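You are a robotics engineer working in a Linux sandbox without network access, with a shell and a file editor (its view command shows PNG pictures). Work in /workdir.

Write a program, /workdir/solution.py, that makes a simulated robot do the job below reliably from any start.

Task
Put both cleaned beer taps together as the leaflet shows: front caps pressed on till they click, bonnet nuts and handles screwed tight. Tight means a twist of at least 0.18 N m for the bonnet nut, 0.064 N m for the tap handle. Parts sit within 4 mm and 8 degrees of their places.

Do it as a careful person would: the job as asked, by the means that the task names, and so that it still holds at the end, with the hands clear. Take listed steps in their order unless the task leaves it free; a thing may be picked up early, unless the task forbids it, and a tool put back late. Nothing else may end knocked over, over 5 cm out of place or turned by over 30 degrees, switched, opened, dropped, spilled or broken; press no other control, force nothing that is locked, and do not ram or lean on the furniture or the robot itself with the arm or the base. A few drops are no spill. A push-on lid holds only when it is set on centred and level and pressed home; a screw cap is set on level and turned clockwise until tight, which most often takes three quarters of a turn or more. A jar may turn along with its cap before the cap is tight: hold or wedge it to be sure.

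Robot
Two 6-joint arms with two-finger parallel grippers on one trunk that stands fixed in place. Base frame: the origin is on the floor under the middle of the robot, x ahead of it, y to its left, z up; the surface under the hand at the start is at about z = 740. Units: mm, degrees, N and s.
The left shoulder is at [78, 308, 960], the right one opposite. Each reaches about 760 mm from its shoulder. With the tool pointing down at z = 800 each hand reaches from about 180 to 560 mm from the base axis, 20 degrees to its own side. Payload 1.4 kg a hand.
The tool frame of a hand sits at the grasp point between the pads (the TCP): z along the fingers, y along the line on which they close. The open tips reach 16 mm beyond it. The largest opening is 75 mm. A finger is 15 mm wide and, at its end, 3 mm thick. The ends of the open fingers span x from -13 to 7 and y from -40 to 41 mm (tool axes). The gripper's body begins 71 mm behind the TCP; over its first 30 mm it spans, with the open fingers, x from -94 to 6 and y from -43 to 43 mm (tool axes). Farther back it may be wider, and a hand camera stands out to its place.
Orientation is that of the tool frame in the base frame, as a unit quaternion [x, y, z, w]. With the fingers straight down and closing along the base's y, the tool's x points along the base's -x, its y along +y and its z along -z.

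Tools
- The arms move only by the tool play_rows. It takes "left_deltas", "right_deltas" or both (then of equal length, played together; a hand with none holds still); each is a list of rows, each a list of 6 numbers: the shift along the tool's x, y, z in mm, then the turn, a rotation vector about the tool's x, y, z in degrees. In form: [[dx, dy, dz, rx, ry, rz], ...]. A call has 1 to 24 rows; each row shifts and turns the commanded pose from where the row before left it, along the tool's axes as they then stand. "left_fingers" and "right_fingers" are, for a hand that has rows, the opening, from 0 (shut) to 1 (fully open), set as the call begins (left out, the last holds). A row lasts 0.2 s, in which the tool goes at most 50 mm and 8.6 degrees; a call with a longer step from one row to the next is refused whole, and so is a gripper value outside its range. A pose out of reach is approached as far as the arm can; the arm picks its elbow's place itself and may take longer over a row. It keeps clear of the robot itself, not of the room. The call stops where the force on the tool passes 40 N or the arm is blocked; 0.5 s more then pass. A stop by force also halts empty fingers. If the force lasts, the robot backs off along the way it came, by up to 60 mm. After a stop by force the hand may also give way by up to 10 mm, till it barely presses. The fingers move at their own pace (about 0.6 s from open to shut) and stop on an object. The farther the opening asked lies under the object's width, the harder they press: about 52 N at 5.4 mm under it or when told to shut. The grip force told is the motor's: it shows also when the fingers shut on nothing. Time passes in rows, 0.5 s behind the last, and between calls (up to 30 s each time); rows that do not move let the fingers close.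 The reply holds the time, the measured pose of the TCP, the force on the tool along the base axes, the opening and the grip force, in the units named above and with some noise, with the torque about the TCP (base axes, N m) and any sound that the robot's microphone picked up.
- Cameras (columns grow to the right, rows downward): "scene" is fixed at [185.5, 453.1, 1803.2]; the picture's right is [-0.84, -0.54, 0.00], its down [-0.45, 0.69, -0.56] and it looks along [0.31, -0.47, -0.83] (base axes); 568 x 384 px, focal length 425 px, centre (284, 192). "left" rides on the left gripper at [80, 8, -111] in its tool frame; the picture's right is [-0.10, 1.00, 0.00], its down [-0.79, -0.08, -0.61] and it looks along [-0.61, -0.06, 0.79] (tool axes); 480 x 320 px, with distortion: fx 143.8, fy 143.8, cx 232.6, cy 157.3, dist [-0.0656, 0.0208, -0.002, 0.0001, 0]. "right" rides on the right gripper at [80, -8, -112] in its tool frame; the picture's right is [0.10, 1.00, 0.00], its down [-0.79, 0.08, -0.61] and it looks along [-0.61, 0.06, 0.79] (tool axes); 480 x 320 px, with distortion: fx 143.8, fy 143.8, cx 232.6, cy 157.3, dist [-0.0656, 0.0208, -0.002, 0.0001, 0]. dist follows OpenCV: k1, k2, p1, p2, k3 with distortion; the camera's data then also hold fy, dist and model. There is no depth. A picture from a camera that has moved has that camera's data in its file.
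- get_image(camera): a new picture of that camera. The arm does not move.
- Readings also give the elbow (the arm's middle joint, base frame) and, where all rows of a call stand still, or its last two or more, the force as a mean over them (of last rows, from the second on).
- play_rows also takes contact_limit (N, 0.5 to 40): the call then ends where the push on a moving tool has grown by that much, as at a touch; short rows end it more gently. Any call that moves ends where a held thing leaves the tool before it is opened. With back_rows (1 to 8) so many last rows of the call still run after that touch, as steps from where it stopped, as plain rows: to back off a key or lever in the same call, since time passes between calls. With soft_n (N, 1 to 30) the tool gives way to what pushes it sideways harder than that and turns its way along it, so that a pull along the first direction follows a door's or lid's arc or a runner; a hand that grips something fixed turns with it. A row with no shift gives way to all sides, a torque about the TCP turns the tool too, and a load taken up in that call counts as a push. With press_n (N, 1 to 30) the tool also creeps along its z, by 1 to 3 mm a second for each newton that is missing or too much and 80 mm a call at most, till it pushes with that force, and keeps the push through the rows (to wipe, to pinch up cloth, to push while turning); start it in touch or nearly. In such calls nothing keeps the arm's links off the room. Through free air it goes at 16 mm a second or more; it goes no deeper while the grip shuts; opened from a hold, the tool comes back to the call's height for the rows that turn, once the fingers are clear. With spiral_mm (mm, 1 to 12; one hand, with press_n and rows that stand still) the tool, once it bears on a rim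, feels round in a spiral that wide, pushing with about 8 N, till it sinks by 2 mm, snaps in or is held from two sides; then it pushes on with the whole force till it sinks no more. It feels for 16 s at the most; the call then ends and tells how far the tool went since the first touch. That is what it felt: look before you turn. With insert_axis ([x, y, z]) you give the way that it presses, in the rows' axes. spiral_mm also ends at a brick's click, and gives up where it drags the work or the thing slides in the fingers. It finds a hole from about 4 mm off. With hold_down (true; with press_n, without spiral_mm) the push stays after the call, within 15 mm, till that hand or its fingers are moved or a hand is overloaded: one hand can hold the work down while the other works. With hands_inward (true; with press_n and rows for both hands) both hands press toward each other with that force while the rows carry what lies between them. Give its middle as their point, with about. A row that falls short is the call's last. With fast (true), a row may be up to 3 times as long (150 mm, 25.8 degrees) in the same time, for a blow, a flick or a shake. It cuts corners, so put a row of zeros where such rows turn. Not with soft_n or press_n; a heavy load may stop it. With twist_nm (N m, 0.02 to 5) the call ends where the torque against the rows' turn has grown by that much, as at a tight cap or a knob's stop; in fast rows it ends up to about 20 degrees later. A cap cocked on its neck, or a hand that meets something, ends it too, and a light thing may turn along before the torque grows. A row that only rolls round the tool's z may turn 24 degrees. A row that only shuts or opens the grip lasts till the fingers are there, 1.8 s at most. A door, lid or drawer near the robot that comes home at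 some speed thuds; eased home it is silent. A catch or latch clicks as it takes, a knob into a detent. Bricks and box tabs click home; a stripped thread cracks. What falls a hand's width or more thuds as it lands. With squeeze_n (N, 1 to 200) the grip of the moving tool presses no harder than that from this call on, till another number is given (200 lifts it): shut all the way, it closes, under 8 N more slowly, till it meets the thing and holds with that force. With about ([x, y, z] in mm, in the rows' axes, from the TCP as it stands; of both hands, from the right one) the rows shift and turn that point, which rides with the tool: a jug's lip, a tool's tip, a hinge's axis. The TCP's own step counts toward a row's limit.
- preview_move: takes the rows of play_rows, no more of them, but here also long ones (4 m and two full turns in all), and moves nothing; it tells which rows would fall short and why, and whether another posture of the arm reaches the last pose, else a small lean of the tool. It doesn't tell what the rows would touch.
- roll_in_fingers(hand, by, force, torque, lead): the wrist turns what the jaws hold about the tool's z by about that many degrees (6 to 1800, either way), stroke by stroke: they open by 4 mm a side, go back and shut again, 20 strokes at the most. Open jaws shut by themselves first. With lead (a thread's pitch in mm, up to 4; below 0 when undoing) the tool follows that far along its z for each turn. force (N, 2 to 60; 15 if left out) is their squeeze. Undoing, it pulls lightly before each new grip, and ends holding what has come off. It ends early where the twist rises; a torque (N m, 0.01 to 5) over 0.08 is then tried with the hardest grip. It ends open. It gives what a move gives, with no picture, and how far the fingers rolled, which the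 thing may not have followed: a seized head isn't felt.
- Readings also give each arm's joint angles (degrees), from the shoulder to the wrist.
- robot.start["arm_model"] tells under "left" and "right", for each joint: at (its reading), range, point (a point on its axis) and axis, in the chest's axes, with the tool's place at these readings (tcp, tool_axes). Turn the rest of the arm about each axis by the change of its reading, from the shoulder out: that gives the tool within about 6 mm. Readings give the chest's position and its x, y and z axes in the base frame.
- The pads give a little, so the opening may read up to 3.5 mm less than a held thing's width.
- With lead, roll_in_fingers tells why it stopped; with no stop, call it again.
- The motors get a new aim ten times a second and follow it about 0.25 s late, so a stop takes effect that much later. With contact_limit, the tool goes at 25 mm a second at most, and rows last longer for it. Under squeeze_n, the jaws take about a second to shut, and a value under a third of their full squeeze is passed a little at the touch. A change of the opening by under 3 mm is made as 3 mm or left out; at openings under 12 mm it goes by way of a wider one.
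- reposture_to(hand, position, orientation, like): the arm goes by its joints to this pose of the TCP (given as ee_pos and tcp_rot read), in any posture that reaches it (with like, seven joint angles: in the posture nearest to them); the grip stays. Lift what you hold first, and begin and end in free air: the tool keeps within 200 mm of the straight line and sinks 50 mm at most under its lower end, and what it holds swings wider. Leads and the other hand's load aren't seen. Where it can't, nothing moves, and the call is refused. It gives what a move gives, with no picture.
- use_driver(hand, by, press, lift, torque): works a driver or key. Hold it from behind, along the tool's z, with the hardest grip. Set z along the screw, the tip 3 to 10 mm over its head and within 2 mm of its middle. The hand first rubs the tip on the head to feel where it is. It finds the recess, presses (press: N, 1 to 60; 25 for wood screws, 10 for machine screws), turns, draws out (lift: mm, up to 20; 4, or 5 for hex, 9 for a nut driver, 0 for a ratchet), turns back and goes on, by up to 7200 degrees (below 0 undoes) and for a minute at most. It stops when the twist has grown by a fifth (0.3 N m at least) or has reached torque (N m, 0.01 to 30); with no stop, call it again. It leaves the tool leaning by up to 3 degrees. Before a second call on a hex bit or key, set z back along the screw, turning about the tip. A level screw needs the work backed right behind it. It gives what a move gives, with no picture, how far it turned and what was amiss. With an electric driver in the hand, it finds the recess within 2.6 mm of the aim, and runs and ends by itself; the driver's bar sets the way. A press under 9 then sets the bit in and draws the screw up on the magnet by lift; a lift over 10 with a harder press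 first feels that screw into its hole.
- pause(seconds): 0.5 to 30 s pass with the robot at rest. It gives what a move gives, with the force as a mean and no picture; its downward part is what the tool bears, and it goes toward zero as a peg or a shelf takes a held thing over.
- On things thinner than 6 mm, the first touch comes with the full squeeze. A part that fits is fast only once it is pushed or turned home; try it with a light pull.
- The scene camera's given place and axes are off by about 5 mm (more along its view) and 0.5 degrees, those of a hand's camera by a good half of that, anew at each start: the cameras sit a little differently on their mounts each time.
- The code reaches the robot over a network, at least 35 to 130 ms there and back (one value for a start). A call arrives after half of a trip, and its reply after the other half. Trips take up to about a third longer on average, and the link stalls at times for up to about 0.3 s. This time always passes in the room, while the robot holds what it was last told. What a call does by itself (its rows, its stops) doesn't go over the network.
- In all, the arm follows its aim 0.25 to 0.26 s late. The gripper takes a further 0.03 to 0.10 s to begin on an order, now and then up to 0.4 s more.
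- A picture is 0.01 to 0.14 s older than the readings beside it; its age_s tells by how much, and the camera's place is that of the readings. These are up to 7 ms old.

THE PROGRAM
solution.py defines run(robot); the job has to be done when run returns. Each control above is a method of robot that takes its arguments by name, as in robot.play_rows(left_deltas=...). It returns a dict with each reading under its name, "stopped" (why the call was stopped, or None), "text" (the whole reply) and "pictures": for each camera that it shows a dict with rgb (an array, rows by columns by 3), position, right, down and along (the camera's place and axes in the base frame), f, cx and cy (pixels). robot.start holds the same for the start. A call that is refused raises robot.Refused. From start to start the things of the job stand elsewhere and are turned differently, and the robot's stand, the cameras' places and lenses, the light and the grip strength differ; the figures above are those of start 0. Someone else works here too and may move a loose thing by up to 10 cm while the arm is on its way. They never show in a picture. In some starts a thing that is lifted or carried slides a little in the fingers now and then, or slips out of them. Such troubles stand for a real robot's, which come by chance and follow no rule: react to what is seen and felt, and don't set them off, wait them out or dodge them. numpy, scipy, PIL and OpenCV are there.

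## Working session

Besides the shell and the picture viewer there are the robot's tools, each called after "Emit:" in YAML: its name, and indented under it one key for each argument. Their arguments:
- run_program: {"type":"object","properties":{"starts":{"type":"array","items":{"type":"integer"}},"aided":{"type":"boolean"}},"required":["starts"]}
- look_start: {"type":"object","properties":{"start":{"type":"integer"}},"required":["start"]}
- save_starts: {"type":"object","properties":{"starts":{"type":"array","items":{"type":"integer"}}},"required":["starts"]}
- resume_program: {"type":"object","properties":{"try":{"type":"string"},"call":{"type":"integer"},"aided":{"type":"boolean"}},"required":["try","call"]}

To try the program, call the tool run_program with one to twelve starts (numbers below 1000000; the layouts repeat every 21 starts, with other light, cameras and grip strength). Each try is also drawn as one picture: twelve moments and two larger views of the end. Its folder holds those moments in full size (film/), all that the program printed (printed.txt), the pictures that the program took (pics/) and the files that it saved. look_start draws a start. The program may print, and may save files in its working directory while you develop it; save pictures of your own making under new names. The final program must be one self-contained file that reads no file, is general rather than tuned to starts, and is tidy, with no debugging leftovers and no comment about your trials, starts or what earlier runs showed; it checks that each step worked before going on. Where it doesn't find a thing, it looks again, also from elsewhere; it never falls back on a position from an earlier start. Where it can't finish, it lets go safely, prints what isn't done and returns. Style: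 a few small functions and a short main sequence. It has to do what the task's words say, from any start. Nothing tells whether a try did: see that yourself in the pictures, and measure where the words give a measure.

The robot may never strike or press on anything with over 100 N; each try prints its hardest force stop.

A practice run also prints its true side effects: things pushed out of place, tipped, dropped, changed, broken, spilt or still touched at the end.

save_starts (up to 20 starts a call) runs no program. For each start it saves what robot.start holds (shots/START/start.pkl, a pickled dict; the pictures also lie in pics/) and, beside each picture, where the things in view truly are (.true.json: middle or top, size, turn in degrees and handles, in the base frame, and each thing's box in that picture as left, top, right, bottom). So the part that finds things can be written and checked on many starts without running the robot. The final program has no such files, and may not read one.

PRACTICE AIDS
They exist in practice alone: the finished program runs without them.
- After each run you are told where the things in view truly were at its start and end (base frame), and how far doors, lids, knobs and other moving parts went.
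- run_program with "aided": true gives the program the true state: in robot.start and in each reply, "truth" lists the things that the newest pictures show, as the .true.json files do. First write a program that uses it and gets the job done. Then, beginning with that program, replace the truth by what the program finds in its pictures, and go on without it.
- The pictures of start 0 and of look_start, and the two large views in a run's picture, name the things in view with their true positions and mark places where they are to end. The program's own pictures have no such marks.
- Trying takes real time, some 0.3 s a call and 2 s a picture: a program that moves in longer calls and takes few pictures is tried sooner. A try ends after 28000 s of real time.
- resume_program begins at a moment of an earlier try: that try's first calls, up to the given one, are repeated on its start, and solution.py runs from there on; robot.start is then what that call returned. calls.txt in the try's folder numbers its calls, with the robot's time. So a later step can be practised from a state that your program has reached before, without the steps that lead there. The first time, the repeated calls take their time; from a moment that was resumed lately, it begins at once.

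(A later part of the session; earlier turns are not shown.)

Emit:
run_program:
  starts: [173,174,175,176,177,178,179,180,181,182,183,298]
  aided: true

```text
start 173: the program ran to its end; ended at 1613 s after 877 calls; force stops 0; side effects: none; picture: runs/036_start173/film.png
truly, at the start (base frame, mm): valve piston middle [375.0, 310.0, 767.0], turned -90.0 degrees; ball lever middle [445.0, 310.0, 788.0], turned -90.0 degrees; brass collar middle [379.0, -34.0, 746.0], turned -75.0 degrees; beer badge middle [517.0, 210.0, 787.0], turned -90.0 degrees; valve piston middle [375.0, -290.0, 767.0], turned -90.0 degrees; ball lever middle [445.0, -290.0, 788.0], turned -90.0 degrees; ball washer middle [528.0, -476.0, 746.0], turned -15.0 degrees; brass collar middle [278.0, -358.0, 746.0], turned 21.0 degrees; water badge middle [517.0, -390.0, 787.0], turned -90.0 degrees; front cap middle [373.0, 225.0, 763.0], turned -111.0 degrees; bonnet nut middle [443.0, 199.0, 761.0], turned 32.0 degrees; tap handle middle [517.0, 310.0, 797.0], turned -90.0 degrees; front cap middle [431.0, -390.0, 763.0], turned -106.0 degrees; bonnet nut middle [451.0, -338.0, 761.0], turned 83.0 degrees; tap handle middle [517.0, -290.0, 797.0], turned -90.0 degrees
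truly, at the end (base frame, mm): brass collar middle [379.0, -34.0, 746.0], turned -75.0 degrees; beer badge middle [560.0, 62.0, 887.0], turned -90.0 degrees; ball lever middle [505.0, -109.0, 870.0], turned -96.0 degrees; brass collar middle [278.0, -358.0, 746.0], turned 21.0 degrees; water badge middle [560.0, -163.0, 887.0], turned -90.0 degrees; front cap middle [473.0, 8.0, 840.0], turned 90.0 degrees; bonnet nut middle [505.0, 8.0, 873.0], turned 19.0 degrees; tap handle middle [517.0, 310.0, 797.0], turned -90.0 degrees; front cap middle [473.0, -108.0, 840.0], turned -90.0 degrees; bonnet nut middle [505.0, -108.0, 873.0], turned 110.0 degrees; tap handle middle [517.0, -290.0, 797.0], turned -90.0 degrees
Trouble: injected
Trouble: injected
Trouble: injected
Trouble: injected
Trouble: injected
real 2178 cpu 234

start 174: the program ran to its end; ended at 1636 s after 966 calls; force stops 0; side effects: none; picture: runs/036_start174/film.png
truly, at the start (base frame, mm): valve piston middle [425.0, 360.0, 767.0], turned -90.0 degrees; ball lever middle [495.0, 360.0, 788.0], turned -90.0 degrees; ball washer middle [517.0, 423.0, 746.0], turned -21.0 degrees; brass collar middle [369.0, 219.0, 746.0], turned 107.0 degrees; beer badge middle [567.0, 260.0, 787.0], turned -90.0 degrees; valve piston middle [425.0, -239.0, 767.0], turned -88.0 degrees; ball lever middle [495.0, -240.0, 788.0], turned -90.0 degrees; ball washer middle [435.0, -105.0, 746.0], turned -39.0 degrees; brass collar middle [620.0, -290.0, 746.0], turned 155.0 degrees; water badge middle [567.0, -340.0, 787.0], turned -90.0 degrees; front cap middle [407.0, 330.0, 764.0], turned -87.0 degrees; bonnet nut middle [480.0, 248.0, 761.0], turned -76.0 degrees; tap handle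 middle [580.0, 304.0, 761.0], turned 104.0 degrees; front cap middle [427.0, -258.0, 763.0], turned 92.0 degrees; bonnet nut middle [472.0, -355.0, 761.0], turned -119.0 degrees; tap handle middle [567.0, -269.0, 761.0], turned 48.0 degrees
truly, at the end (base frame, mm): ball lever middle [555.0, 58.0, 870.0], turned -90.0 degrees; brass collar middle [369.0, 219.0, 746.0], turned 107.0 degrees; beer badge middle [610.0, 112.0, 887.0], turned -90.0 degrees; brass collar middle [620.0, -290.0, 746.0], turned 155.0 degrees; water badge middle [610.0, -112.0, 887.0], turned -89.0 degrees; front cap middle [523.0, 58.0, 840.0], turned -90.0 degrees; bonnet nut middle [555.0, 58.0, 873.0], turned -95.0 degrees; tap handle middle [580.0, 304.0, 761.0], turned 104.0 degrees; front cap middle [523.0, -58.0, 840.0], turned 90.0 degrees; bonnet nut middle [555.0, -58.0, 873.0], turned -89.0 degrees; tap handle middle [567.0, -269.0, 761.0], turned 48.0 degrees
Trouble: injected
Trouble: the ball washer is not where it was
Trouble: injected
Trouble: injected
Trouble: injected
Trouble: injected
real 2251 cpu 196

start 175: the program ran to its end; ended at 1760 s after 1032 calls; force stops 0; side effects: none; picture: runs/036_start175/film.png
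truly, at the start (base frame, mm): valve piston middle [425.0, 260.0, 767.0], turned -90.0 degrees; ball lever middle [495.0, 260.0, 788.0], turned -90.0 degrees; brass collar middle [448.0, -26.0, 746.0], turned 169.0 degrees; beer badge middle [567.0, 160.0, 787.0], turned -90.0 degrees; valve piston middle [425.0, -340.0, 767.0], turned -90.0 degrees; ball lever middle [495.0, -340.0, 788.0], turned -90.0 degrees; ball washer middle [325.0, -545.0, 746.0], turned -141.0 degrees; brass collar middle [447.0, -158.0, 746.0], turned -122.0 degrees; water badge middle [567.0, -440.0, 787.0], turned -90.0 degrees; front cap middle [422.0, 154.0, 764.0], turned 66.0 degrees; bonnet nut middle [483.0, 176.0, 761.0], turned 1.0 degrees; tap handle middle [578.0, 250.0, 761.0], turned 113.0 degrees; front cap middle [489.0, -382.0, 763.0], turned -103.0 degrees; bonnet nut middle [478.0, -446.0, 761.0], turned -89.0 degrees; tap handle middle [578.0, -367.0, 761.0], turned -104.0 degrees
truly, at the end (base frame, mm): ball lever middle [555.0, -42.0, 870.0], turned -90.0 degrees; brass collar middle [448.0, -26.0, 746.0], turned 169.0 degrees; beer badge middle [608.0, 12.0, 888.0], turned -90.0 degrees; ball lever middle [555.0, -158.0, 870.0], turned -90.0 degrees; brass collar middle [447.0, -158.0, 746.0], turned -122.0 degrees; water badge middle [608.0, -213.0, 888.0], turned 89.0 degrees; front cap middle [523.0, -42.0, 840.0], turned 90.0 degrees; bonnet nut middle [555.0, -42.0, 873.0], turned -21.0 degrees; tap handle middle [578.0, 250.0, 761.0], turned 113.0 degrees; front cap middle [523.0, -158.0, 840.0], turned -90.0 degrees; bonnet nut middle [555.0, -158.0, 873.0], turned -53.0 degrees; tap handle middle [578.0, -367.0, 761.0], turned -104.0 degrees
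Trouble: injected
Trouble: injected
Trouble: injected
Trouble: injected
Trouble: injected
real 2442 cpu 193

start 176: the program ran to its end; ended at 3278 s after 1560 calls; force stops 0; side effects: none; picture: runs/036_start176/film.png
truly, at the start (base frame, mm): valve piston middle [375.0, 360.0, 767.0], turned -90.0 degrees; ball lever middle [445.0, 360.0, 788.0], turned -90.0 degrees; brass collar middle [424.0, 440.0, 746.0], turned 24.0 degrees; beer badge middle [517.0, 260.0, 787.0], turned -90.0 degrees; valve piston middle [375.0, -239.0, 767.0], turned -87.0 degrees; ball lever middle [445.0, -240.0, 788.0], turned -90.0 degrees; ball washer middle [431.0, -41.0, 746.0], turned -65.0 degrees; brass collar middle [604.0, -282.0, 746.0], turned 122.0 degrees; water badge middle [517.0, -340.0, 787.0], turned -90.0 degrees; front cap middle [451.0, 239.0, 763.0], turned -120.0 degrees; bonnet nut middle [438.0, 290.0, 761.0], turned -92.0 degrees; tap handle middle [486.0, 336.0, 761.0], turned -93.0 degrees; front cap middle [411.0, -256.0, 763.0], turned 76.0 degrees; bonnet nut middle [423.0, -349.0, 761.0], turned -79.0 degrees; tap handle middle [507.0, -274.0, 761.0], turned 33.0 degrees
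truly, at the end (base frame, mm): ball lever middle [505.0, 58.0, 870.0], turned -90.0 degrees; brass collar middle [424.0, 440.0, 746.0], turned 24.0 degrees; beer badge middle [560.0, 112.0, 887.0], turned -90.0 degrees; ball lever middle [505.0, -58.0, 870.0], turned -93.0 degrees; brass collar middle [604.0, -282.0, 746.0], turned 122.0 degrees; water badge middle [560.0, -112.0, 887.0], turned -89.0 degrees; front cap middle [473.0, 58.0, 840.0], turned -90.0 degrees; bonnet nut middle [505.0, 58.0, 873.0], turned -123.0 degrees; tap handle middle [486.0, 336.0, 761.0], turned -93.0 degrees; front cap middle [473.0, -58.0, 840.0], turned -90.0 degrees; bonnet nut middle [505.0, -58.0, 873.0], turned -40.0 degrees; tap handle middle [507.0, -274.0, 761.0], turned 33.0 degrees
Trouble: injected
Trouble: injected
Trouble: injected
Trouble: the ball lever is not where it was
Trouble: no ball lever found
Trouble: the fingers missed the part
Trouble: no ball lever found
Trouble: the ball lever is not where it was
Trouble: injected
Trouble: injected
real 4084 cpu 534

start 177: the program ran to its end; ended at 2282 s after 1348 calls; force stops 0; side effects: none; picture: runs/036_start177/film.png
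truly, at the start (base frame, mm): valve piston middle [375.0, 260.0, 767.0], turned -90.0 degrees; ball lever middle [445.0, 260.0, 788.0], turned -90.0 degrees; ball washer middle [459.0, -42.0, 746.0], turned 1.0 degrees; brass collar middle [443.0, -6.0, 746.0], turned -164.0 degrees; beer badge middle [517.0, 160.0, 787.0], turned -90.0 degrees; valve piston middle [375.0, -340.0, 767.0], turned -90.0 degrees; ball lever middle [445.0, -340.0, 788.0], turned -90.0 degrees; ball washer middle [552.0, -292.0, 748.0], turned -179.0 degrees; brass collar middle [589.0, -390.0, 746.0], turned 140.0 degrees; water badge middle [517.0, -440.0, 787.0], turned -90.0 degrees; front cap middle [426.0, 203.0, 763.0], turned -102.0 degrees; bonnet nut middle [421.0, 148.0, 761.0], turned 11.0 degrees; tap handle middle [537.0, 234.0, 761.0], turned 69.0 degrees; front cap middle [366.0, -441.0, 763.0], turned -88.0 degrees; bonnet nut middle [442.0, -420.0, 761.0], turned -72.0 degrees; tap handle middle [517.0, -340.0, 797.0], turned -90.0 degrees
truly, at the end (base frame, mm): ball lever middle [505.0, -42.0, 870.0], turned -90.0 degrees; brass collar middle [443.0, -6.0, 746.0], turned -164.0 degrees; beer badge middle [560.0, 12.0, 887.0], turned -90.0 degrees; ball lever middle [505.0, -158.0, 870.0], turned 90.0 degrees; brass collar middle [589.0, -390.0, 746.0], turned 140.0 degrees; water badge middle [560.0, -212.0, 887.0], turned -90.0 degrees; front cap middle [473.0, -42.0, 840.0], turned -90.0 degrees; bonnet nut middle [505.0, -42.0, 873.0], turned -3.0 degrees; tap handle middle [537.0, 234.0, 761.0], turned 69.0 degrees; front cap middle [473.0, -158.0, 840.0], turned -90.0 degrees; bonnet nut middle [505.0, -158.0, 873.0], turned -33.0 degrees; tap handle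 middle [517.0, -340.0, 797.0], turned -90.0 degrees
Trouble: injected
Trouble: injected
Trouble: injected
Trouble: the ball lever does not go on
Trouble: injected
Trouble: injected
real 2943 cpu 195

start 178: the program ran to its end; ended at 1881 s after 1023 calls; force stops 0; side effects: none; picture: runs/036_start178/film.png
truly, at the start (base frame, mm): valve piston middle [425.0, 360.0, 767.0], turned -90.0 degrees; ball lever middle [495.0, 360.0, 788.0], turned -90.0 degrees; brass collar middle [386.0, -29.0, 746.0], turned -178.0 degrees; beer badge middle [567.0, 260.0, 787.0], turned -90.0 degrees; valve piston middle [425.0, -240.0, 767.0], turned -90.0 degrees; ball lever middle [495.0, -240.0, 788.0], turned -90.0 degrees; ball washer middle [421.0, -437.0, 746.0], turned 65.0 degrees; brass collar middle [512.0, -138.0, 746.0], turned -33.0 degrees; water badge middle [567.0, -340.0, 787.0], turned -90.0 degrees; front cap middle [431.0, 242.0, 763.0], turned -70.0 degrees; bonnet nut middle [489.0, 269.0, 761.0], turned -126.0 degrees; tap handle middle [581.0, 326.0, 761.0], turned -1.0 degrees; front cap middle [418.0, -336.0, 763.0], turned -68.0 degrees; bonnet nut middle [477.0, -312.0, 761.0], turned -80.0 degrees; tap handle middle [567.0, -240.0, 797.0], turned -90.0 degrees
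truly, at the end (base frame, mm): ball lever middle [555.0, -58.0, 870.0], turned 90.0 degrees; brass collar middle [386.0, -29.0, 746.0], turned -178.0 degrees; beer badge middle [610.0, 112.0, 887.0], turned -89.0 degrees; brass collar middle [512.0, -138.0, 746.0], turned -33.0 degrees; water badge middle [610.0, -113.0, 887.0], turned -90.0 degrees; front cap middle [523.0, 58.0, 840.0], turned -90.0 degrees; bonnet nut middle [555.0, 58.0, 873.0], turned -154.0 degrees; tap handle middle [581.0, 329.0, 761.0], turned 73.0 degrees; front cap middle [523.0, -58.0, 840.0], turned -90.0 degrees; bonnet nut middle [555.0, -58.0, 873.0], turned -48.0 degrees; tap handle middle [567.0, -240.0, 797.0], turned -90.0 degrees
Trouble: injected
Trouble: injected
Trouble: injected
Trouble: the ball lever is not where it was
Trouble: injected
Trouble: injected
real 2459 cpu 241

start 179: the program ran to its end; ended at 2046 s after 1231 calls; force stops 0; side effects: none; picture: runs/036_start179/film.png
truly, at the start (base frame, mm): valve piston middle [375.0, 310.0, 767.0], turned -90.0 degrees; ball lever middle [445.0, 310.0, 788.0], turned -90.0 degrees; brass collar middle [399.0, 31.0, 746.0], turned 15.0 degrees; beer badge middle [517.0, 210.0, 787.0], turned -90.0 degrees; valve piston middle [375.0, -290.0, 767.0], turned -90.0 degrees; ball lever middle [445.0, -290.0, 788.0], turned -90.0 degrees; ball washer middle [415.0, -474.0, 746.0], turned 71.0 degrees; brass collar middle [284.0, -322.0, 746.0], turned 44.0 degrees; water badge middle [517.0, -390.0, 787.0], turned -90.0 degrees; front cap middle [378.0, 197.0, 763.0], turned -112.0 degrees; bonnet nut middle [451.0, 209.0, 761.0], turned 86.0 degrees; tap handle middle [528.0, 281.0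, 761.0], turned -105.0 degrees; front cap middle [378.0, -374.0, 763.0], turned -108.0 degrees; bonnet nut middle [445.0, -377.0, 761.0], turned 88.0 degrees; tap handle middle [500.0, -272.0, 761.0], turned 126.0 degrees
truly, at the end (base frame, mm): brass collar middle [399.0, 31.0, 746.0], turned 15.0 degrees; beer badge middle [561.0, 62.0, 888.0], turned -91.0 degrees; ball lever middle [504.0, -108.0, 870.0], turned -90.0 degrees; brass collar middle [284.0, -322.0, 746.0], turned 44.0 degrees; water badge middle [561.0, -162.0, 888.0], turned 89.0 degrees; front cap middle [473.0, 8.0, 840.0], turned -90.0 degrees; bonnet nut middle [505.0, 8.0, 873.0], turned 66.0 degrees; tap handle middle [528.0, 281.0, 761.0], turned -105.0 degrees; front cap middle [473.0, -108.0, 840.0], turned 90.0 degrees; bonnet nut middle [505.0, -108.0, 873.0], turned 118.0 degrees; tap handle middle [500.0, -272.0, 761.0], turned 126.0 degrees
Trouble: injected
Trouble: the ball lever does not go on
Trouble: the ball lever is not where it was
Trouble: the ball lever does not go on
Trouble: injected
Trouble: injected
Trouble: injected
Trouble: injected
real 2756 cpu 207

start 180: the program ran to its end; ended at 1883 s after 1045 calls; force stops 0; side effects: none; picture: runs/036_start180/film.png
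truly, at the start (base frame, mm): valve piston middle [375.0, 310.0, 767.0], turned -90.0 degrees; ball lever middle [445.0, 310.0, 788.0], turned -90.0 degrees; brass collar middle [674.0, 248.0, 746.0], turned 92.0 degrees; beer badge middle [517.0, 210.0, 787.0], turned -90.0 degrees; valve piston middle [375.0, -290.0, 767.0], turned -90.0 degrees; ball lever middle [445.0, -290.0, 788.0], turned -90.0 degrees; ball washer middle [429.0, -174.0, 746.0], turned 48.0 degrees; brass collar middle [279.0, -182.0, 746.0], turned 164.0 degrees; water badge middle [517.0, -390.0, 787.0], turned -90.0 degrees; front cap middle [387.0, 219.0, 763.0], turned -80.0 degrees; bonnet nut middle [453.0, 224.0, 761.0], turned -76.0 degrees; tap handle middle [502.0, 319.0, 761.0], turned -126.0 degrees; front cap middle [484.0, -339.0, 763.0], turned -102.0 degrees; bonnet nut middle [436.0, -399.0, 761.0], turned -60.0 degrees; tap handle middle [517.0, -290.0, 797.0], turned -90.0 degrees
truly, at the end (base frame, mm): ball lever middle [505.0, 8.0, 870.0], turned -91.0 degrees; brass collar middle [674.0, 248.0, 746.0], turned 92.0 degrees; beer badge middle [560.0, 62.0, 887.0], turned -90.0 degrees; ball lever middle [505.0, -108.0, 870.0], turned -86.0 degrees; brass collar middle [279.0, -182.0, 746.0], turned 164.0 degrees; water badge middle [560.0, -163.0, 887.0], turned -89.0 degrees; front cap middle [473.0, 8.0, 840.0], turned -90.0 degrees; bonnet nut middle [505.0, 8.0, 873.0], turned -111.0 degrees; tap handle middle [502.0, 319.0, 761.0], turned -126.0 degrees; front cap middle [473.0, -108.0, 840.0], turned -90.0 degrees; bonnet nut middle [505.0, -108.0, 873.0], turned -28.0 degrees; tap handle middle [517.0, -290.0, 797.0], turned -90.0 degrees
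Trouble: injected
Trouble: injected
Trouble: the ball washer is not where it was
Trouble: injected
Trouble: injected
Trouble: a pose is out of reach
Trouble: injected
real 2695 cpu 250

start 181: the program ran to its end; ended at 2920 s after 1483 calls; force stops 3, the hardest at 59 N; side effects: none; picture: runs/036_start181/film.png
truly, at the start (base frame, mm): valve piston middle [375.0, 360.0, 767.0], turned -90.0 degrees; ball lever middle [445.0, 360.0, 788.0], turned -90.0 degrees; ball washer middle [288.0, 178.0, 746.0], turned -141.0 degrees; brass collar middle [439.0, 4.0, 746.0], turned 142.0 degrees; beer badge middle [517.0, 260.0, 787.0], turned -90.0 degrees; valve piston middle [375.0, -240.0, 767.0], turned -90.0 degrees; ball lever middle [445.0, -240.0, 788.0], turned -90.0 degrees; ball washer middle [556.0, -232.0, 756.0], turned 31.0 degrees; brass collar middle [460.0, -471.0, 746.0], turned -83.0 degrees; water badge middle [517.0, -340.0, 787.0], turned -90.0 degrees; front cap middle [469.0, 245.0, 763.0], turned -97.0 degrees; bonnet nut middle [404.0, 251.0, 761.0], turned -92.0 degrees; tap handle middle [518.0, 324.0, 761.0], turned 28.0 degrees; front cap middle [481.0, -309.0, 763.0], turned -69.0 degrees; bonnet nut middle [384.0, -356.0, 761.0], turned -96.0 degrees; tap handle middle [517.0, -240.0, 797.0], turned -90.0 degrees
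truly, at the end (base frame, mm): brass collar middle [439.0, 4.0, 746.0], turned 142.0 degrees; beer badge middle [301.0, 61.0, 743.0], turned 135.0 degrees; ball lever middle [488.0, -108.0, 747.0], turned 158.0 degrees; brass collar middle [460.0, -471.0, 746.0], turned -83.0 degrees; water badge middle [517.0, -340.0, 787.0], turned -90.0 degrees; front cap middle [473.0, 58.0, 840.0], turned -90.0 degrees; bonnet nut middle [505.0, 58.0, 873.0], turned -56.0 degrees; tap handle middle [518.0, 324.0, 761.0], turned 28.0 degrees; front cap middle [473.0, -58.0, 840.0], turned -90.0 degrees; bonnet nut middle [505.0, -58.0, 873.0], turned -56.0 degrees; tap handle middle [517.0, -240.0, 797.0], turned -90.0 degrees
Trouble: injected
Trouble: injected
Trouble: injected
Trouble: injected
Trouble: the fingers missed the part
Trouble: no ball lever found
Trouble: stopped in row 11 (right hand): the force on the tool passed its limit at 59 N (the readings are from after the stop); the commanded pose is now the measured one
Trouble: stopped in row 8 (right hand): the force on the tool passed its limit at 40 N (the readings are from after the stop); the commanded pose is now the measured one
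Trouble: stopped in row 10 (right hand): the force on the tool passed its limit at 40 N (the readings are from after the stop); the commanded pose is now the measured one
Trouble: the fingers missed the part
Trouble: injected
Trouble: stopped in row 3 (left hand): the arm was blocked (forearm on something outside); the commanded pose is now the measured one
Trouble: stopped in row 2 (left hand): the arm was blocked (forearm on something outside); the commanded pose is now the measured one
Trouble: stopped in row 2 (left hand): the arm was blocked (forearm on something outside); the commanded pose is now the measured one
Trouble: stopped in row 3 (left hand): the arm was blocked; the commanded pose is now the measured one
Trouble: stopped in row 3 (left hand): the arm was blocked (forearm on something outside); the commanded pose is now the measured one
Trouble: stopped in row 3 (left hand): the arm was blocked (forearm on something outside); the commanded pose is now the measured one
Trouble: stopped in row 3 (left hand): the arm was blocked (forearm on something outside); the commanded pose is now the measured one
Trouble: stopped in row 3 (left hand): the arm was blocked (forearm on something outside); the commanded pose is now the measured one
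NOT DONE left beer badge
real 3662 cpu 410

start 182: the program ran to its end; ended at 1088 s after 587 calls; force stops 0; side effects: none; picture: runs/036_start182/film.png
truly, at the start (base frame, mm): valve piston middle [375.0, 310.0, 767.0], turned -90.0 degrees; ball lever middle [445.0, 310.0, 788.0], turned -90.0 degrees; brass collar middle [432.0, 419.0, 746.0], turned 77.0 degrees; beer badge middle [517.0, 210.0, 787.0], turned -90.0 degrees; valve piston middle [375.0, -290.0, 767.0], turned -90.0 degrees; ball lever middle [445.0, -290.0, 788.0], turned -90.0 degrees; ball washer middle [432.0, -167.0, 746.0], turned -36.0 degrees; brass collar middle [407.0, -127.0, 746.0], turned -19.0 degrees; water badge middle [517.0, -390.0, 787.0], turned -90.0 degrees; front cap middle [414.0, 215.0, 763.0], turned -118.0 degrees; bonnet nut middle [473.0, 201.0, 761.0], turned -85.0 degrees; tap handle middle [522.0, 280.0, 761.0], turned -164.0 degrees; front cap middle [358.0, -363.0, 763.0], turned -92.0 degrees; bonnet nut middle [447.0, -399.0, 761.0], turned -49.0 degrees; tap handle middle [517.0, -290.0, 797.0], turned -90.0 degrees
truly, at the end (base frame, mm): valve piston middle [501.0, 8.0, 839.0], turned -90.0 degrees; ball lever middle [505.0, 8.0, 870.0], turned 90.0 degrees; brass collar middle [432.0, 419.0, 746.0], turned 77.0 degrees; beer badge middle [517.0, 210.0, 787.0], turned -90.0 degrees; valve piston middle [501.0, -108.0, 839.0], turned -91.0 degrees; ball lever middle [445.0, -290.0, 788.0], turned -90.0 degrees; ball washer middle [432.0, -167.0, 746.0], turned -36.0 degrees; brass collar middle [386.0, -114.0, 746.0], turned -25.0 degrees; water badge middle [517.0, -390.0, 787.0], turned -90.0 degrees; front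 cap middle [585.0, -209.0, 750.0], turned 177.0 degrees; bonnet nut middle [505.0, 8.0, 873.0], turned -104.0 degrees; tap handle middle [522.0, 280.0, 761.0], turned -164.0 degrees; front cap middle [358.0, -363.0, 763.0], turned -92.0 degrees; bonnet nut middle [447.0, -399.0, 761.0], turned -49.0 degrees; tap handle middle [517.0, -290.0, 797.0], turned -90.0 degrees
Trouble: injected
Trouble: stopped in row 10 (left hand): the held thing left the tool; the commanded pose is now the measured one
Trouble: injected
Trouble: the piston is not at its stop
Trouble: no way to take the front cap
Trouble: no way to take the front cap
Trouble: no way to take the front cap
Trouble: no way to take the front cap
Trouble: no way to take the front cap
Trouble: no way to take the front cap
Trouble: no way to take the front cap
Trouble: no way to take the front cap
Trouble: no way to take the front cap
NOT DONE right front cap
real 1501 cpu 177

start 183: the program ran to its end; ended at 3396 s after 1511 calls; force stops 0; side effects: tap front1 on the floor; picture: runs/036_start183/film.png
truly, at the start (base frame, mm): valve piston middle [425.0, 360.0, 767.0], turned -90.0 degrees; ball lever middle [495.0, 360.0, 788.0], turned -90.0 degrees; brass collar middle [426.0, 104.0, 746.0], turned 3.0 degrees; beer badge middle [567.0, 260.0, 787.0], turned -90.0 degrees; valve piston middle [425.0, -240.0, 767.0], turned -90.0 degrees; ball lever middle [495.0, -240.0, 788.0], turned -90.0 degrees; ball washer middle [316.0, -311.0, 746.0], turned 164.0 degrees; brass collar middle [618.0, -391.0, 751.0], turned 127.0 degrees; water badge middle [567.0, -340.0, 787.0], turned -90.0 degrees; front cap middle [482.0, 313.0, 763.0], turned -80.0 degrees; bonnet nut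 middle [504.0, 248.0, 761.0], turned -93.0 degrees; tap handle middle [590.0, 334.0, 761.0], turned -65.0 degrees; front cap middle [413.0, -333.0, 763.0], turned -75.0 degrees; bonnet nut middle [482.0, -320.0, 761.0], turned -116.0 degrees; tap handle middle [562.0, -278.0, 761.0], turned -62.0 degrees
truly, at the end (base frame, mm): ball lever middle [555.0, 58.0, 870.0], turned -90.0 degrees; brass collar middle [426.0, 104.0, 746.0], turned 3.0 degrees; valve piston middle [551.0, -58.0, 839.0], turned -91.0 degrees; ball lever middle [495.0, -240.0, 788.0], turned -90.0 degrees; ball washer middle [316.0, -311.0, 746.0], turned 164.0 degrees; brass collar middle [618.0, -391.0, 751.0], turned 127.0 degrees; water badge middle [567.0, -340.0, 787.0], turned -90.0 degrees; front cap middle [523.0, 58.0, 840.0], turned -90.0 degrees; bonnet nut middle [555.0, 58.0, 873.0], turned -111.0 degrees; tap handle middle [590.0, 334.0, 761.0], turned -65.0 degrees; bonnet nut middle [482.0, -320.0, 761.0], turned -116.0 degrees; tap handle middle [562.0, -278.0, 761.0], turned -62.0 degrees
Trouble: injected
Trouble: injected
Trouble: the fingers missed the part
Trouble: injected
Trouble: no front cap found
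Trouble: no front cap found
Trouble: no way to take the front cap
Trouble: no way to take the front cap
Trouble: no front cap found
Trouble: no front cap found
Trouble: no front cap found
Trouble: no front cap found
NOT DONE right front cap
real 4653 cpu 1032

start 298: the program ran to its end; ended at 2724 s after 1426 calls; force stops 0; side effects: none; picture: runs/036_start298/film.png
truly, at the start (base frame, mm): valve piston middle [375.0, 410.0, 767.0], turned -90.0 degrees; ball lever middle [445.0, 410.0, 788.0], turned -90.0 degrees; ball washer middle [345.0, 352.0, 756.0], turned -72.0 degrees; brass collar middle [644.0, 78.0, 746.0], turned -4.0 degrees; beer badge middle [517.0, 310.0, 787.0], turned -90.0 degrees; valve piston middle [375.0, -190.0, 767.0], turned -90.0 degrees; ball lever middle [445.0, -190.0, 788.0], turned -90.0 degrees; brass collar middle [613.0, -229.0, 746.0], turned 78.0 degrees; water badge middle [517.0, -290.0, 787.0], turned -90.0 degrees; front cap middle [382.0, 350.0, 768.0], turned -90.0 degrees; bonnet nut middle [381.0, 301.0, 761.0], turned -101.0 degrees; tap handle middle [436.0, 333.0, 761.0], turned -91.0 degrees; front cap middle [353.0, -282.0, 760.0], turned 11.0 degrees; bonnet nut middle [476.0, -318.0, 761.0], turned -66.0 degrees; tap handle middle [498.0, -227.0, 761.0], turned 87.0 degrees
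truly, at the end (base frame, mm): ball lever middle [505.0, -8.0, 870.0], turned 92.0 degrees; brass collar middle [347.0, 46.0, 746.0], turned 16.0 degrees; beer badge middle [561.0, 162.0, 888.0], turned -90.0 degrees; ball lever middle [505.0, 108.0, 870.0], turned -90.0 degrees; brass collar middle [613.0, -229.0, 746.0], turned 78.0 degrees; water badge middle [560.0, -62.0, 887.0], turned -90.0 degrees; front cap middle [473.0, 108.0, 840.0], turned -90.0 degrees; bonnet nut middle [505.0, 108.0, 873.0], turned 177.0 degrees; tap handle middle [432.0, 333.0, 761.0], turned -171.0 degrees; front cap middle [473.0, -8.0, 840.0], turned -90.0 degrees; bonnet nut middle [505.0, -8.0, 873.0], turned -25.0 degrees; tap handle middle [498.0, -227.0, 761.0], turned 87.0 degrees
Trouble: injected
Trouble: no way to take the front cap
Trouble: no way to take the front cap
Trouble: no way to take the front cap
Trouble: the front cap does not click
Trouble: injected
Trouble: no way to take the ball lever
Trouble: injected
Trouble: the front cap is not where it was
Trouble: no way to take the ball lever
Trouble: no way to take the ball lever
Trouble: the fingers missed the part
Trouble: injected
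Trouble: injected
real 3525 cpu 438
```

```bash
cd /workdir; wc -l src/*.py
```

```text
   127 src/aid.py
    37 src/aid5.py
   145 src/arm.py
   142 src/arm0.py
    98 src/base.py
   153 src/bench.py
    28 src/e1.py
    30 src/e10.py
    19 src/e11.py
    31 src/e12.py
    41 src/e13.py
    30 src/e14.py
    14 src/e15.py
     1 src/e16.py
    17 src/e17.py
    37 src/e2.py
    47 src/e3.py
    46 src/e4.py
    32 src/e5.py
    34 src/e6.py
    28 src/e7.py
    39 src/e8.py
    35 src/e9.py
   214 src/find.py
   330 src/job.py
   103 src/job0.py
    11 src/m0.py
   117 src/models.py
   158 src/move.py
   176 src/plan.py
    19 src/rec.py
     2 src/st.py
   210 src/vision.py
  2551 total
```

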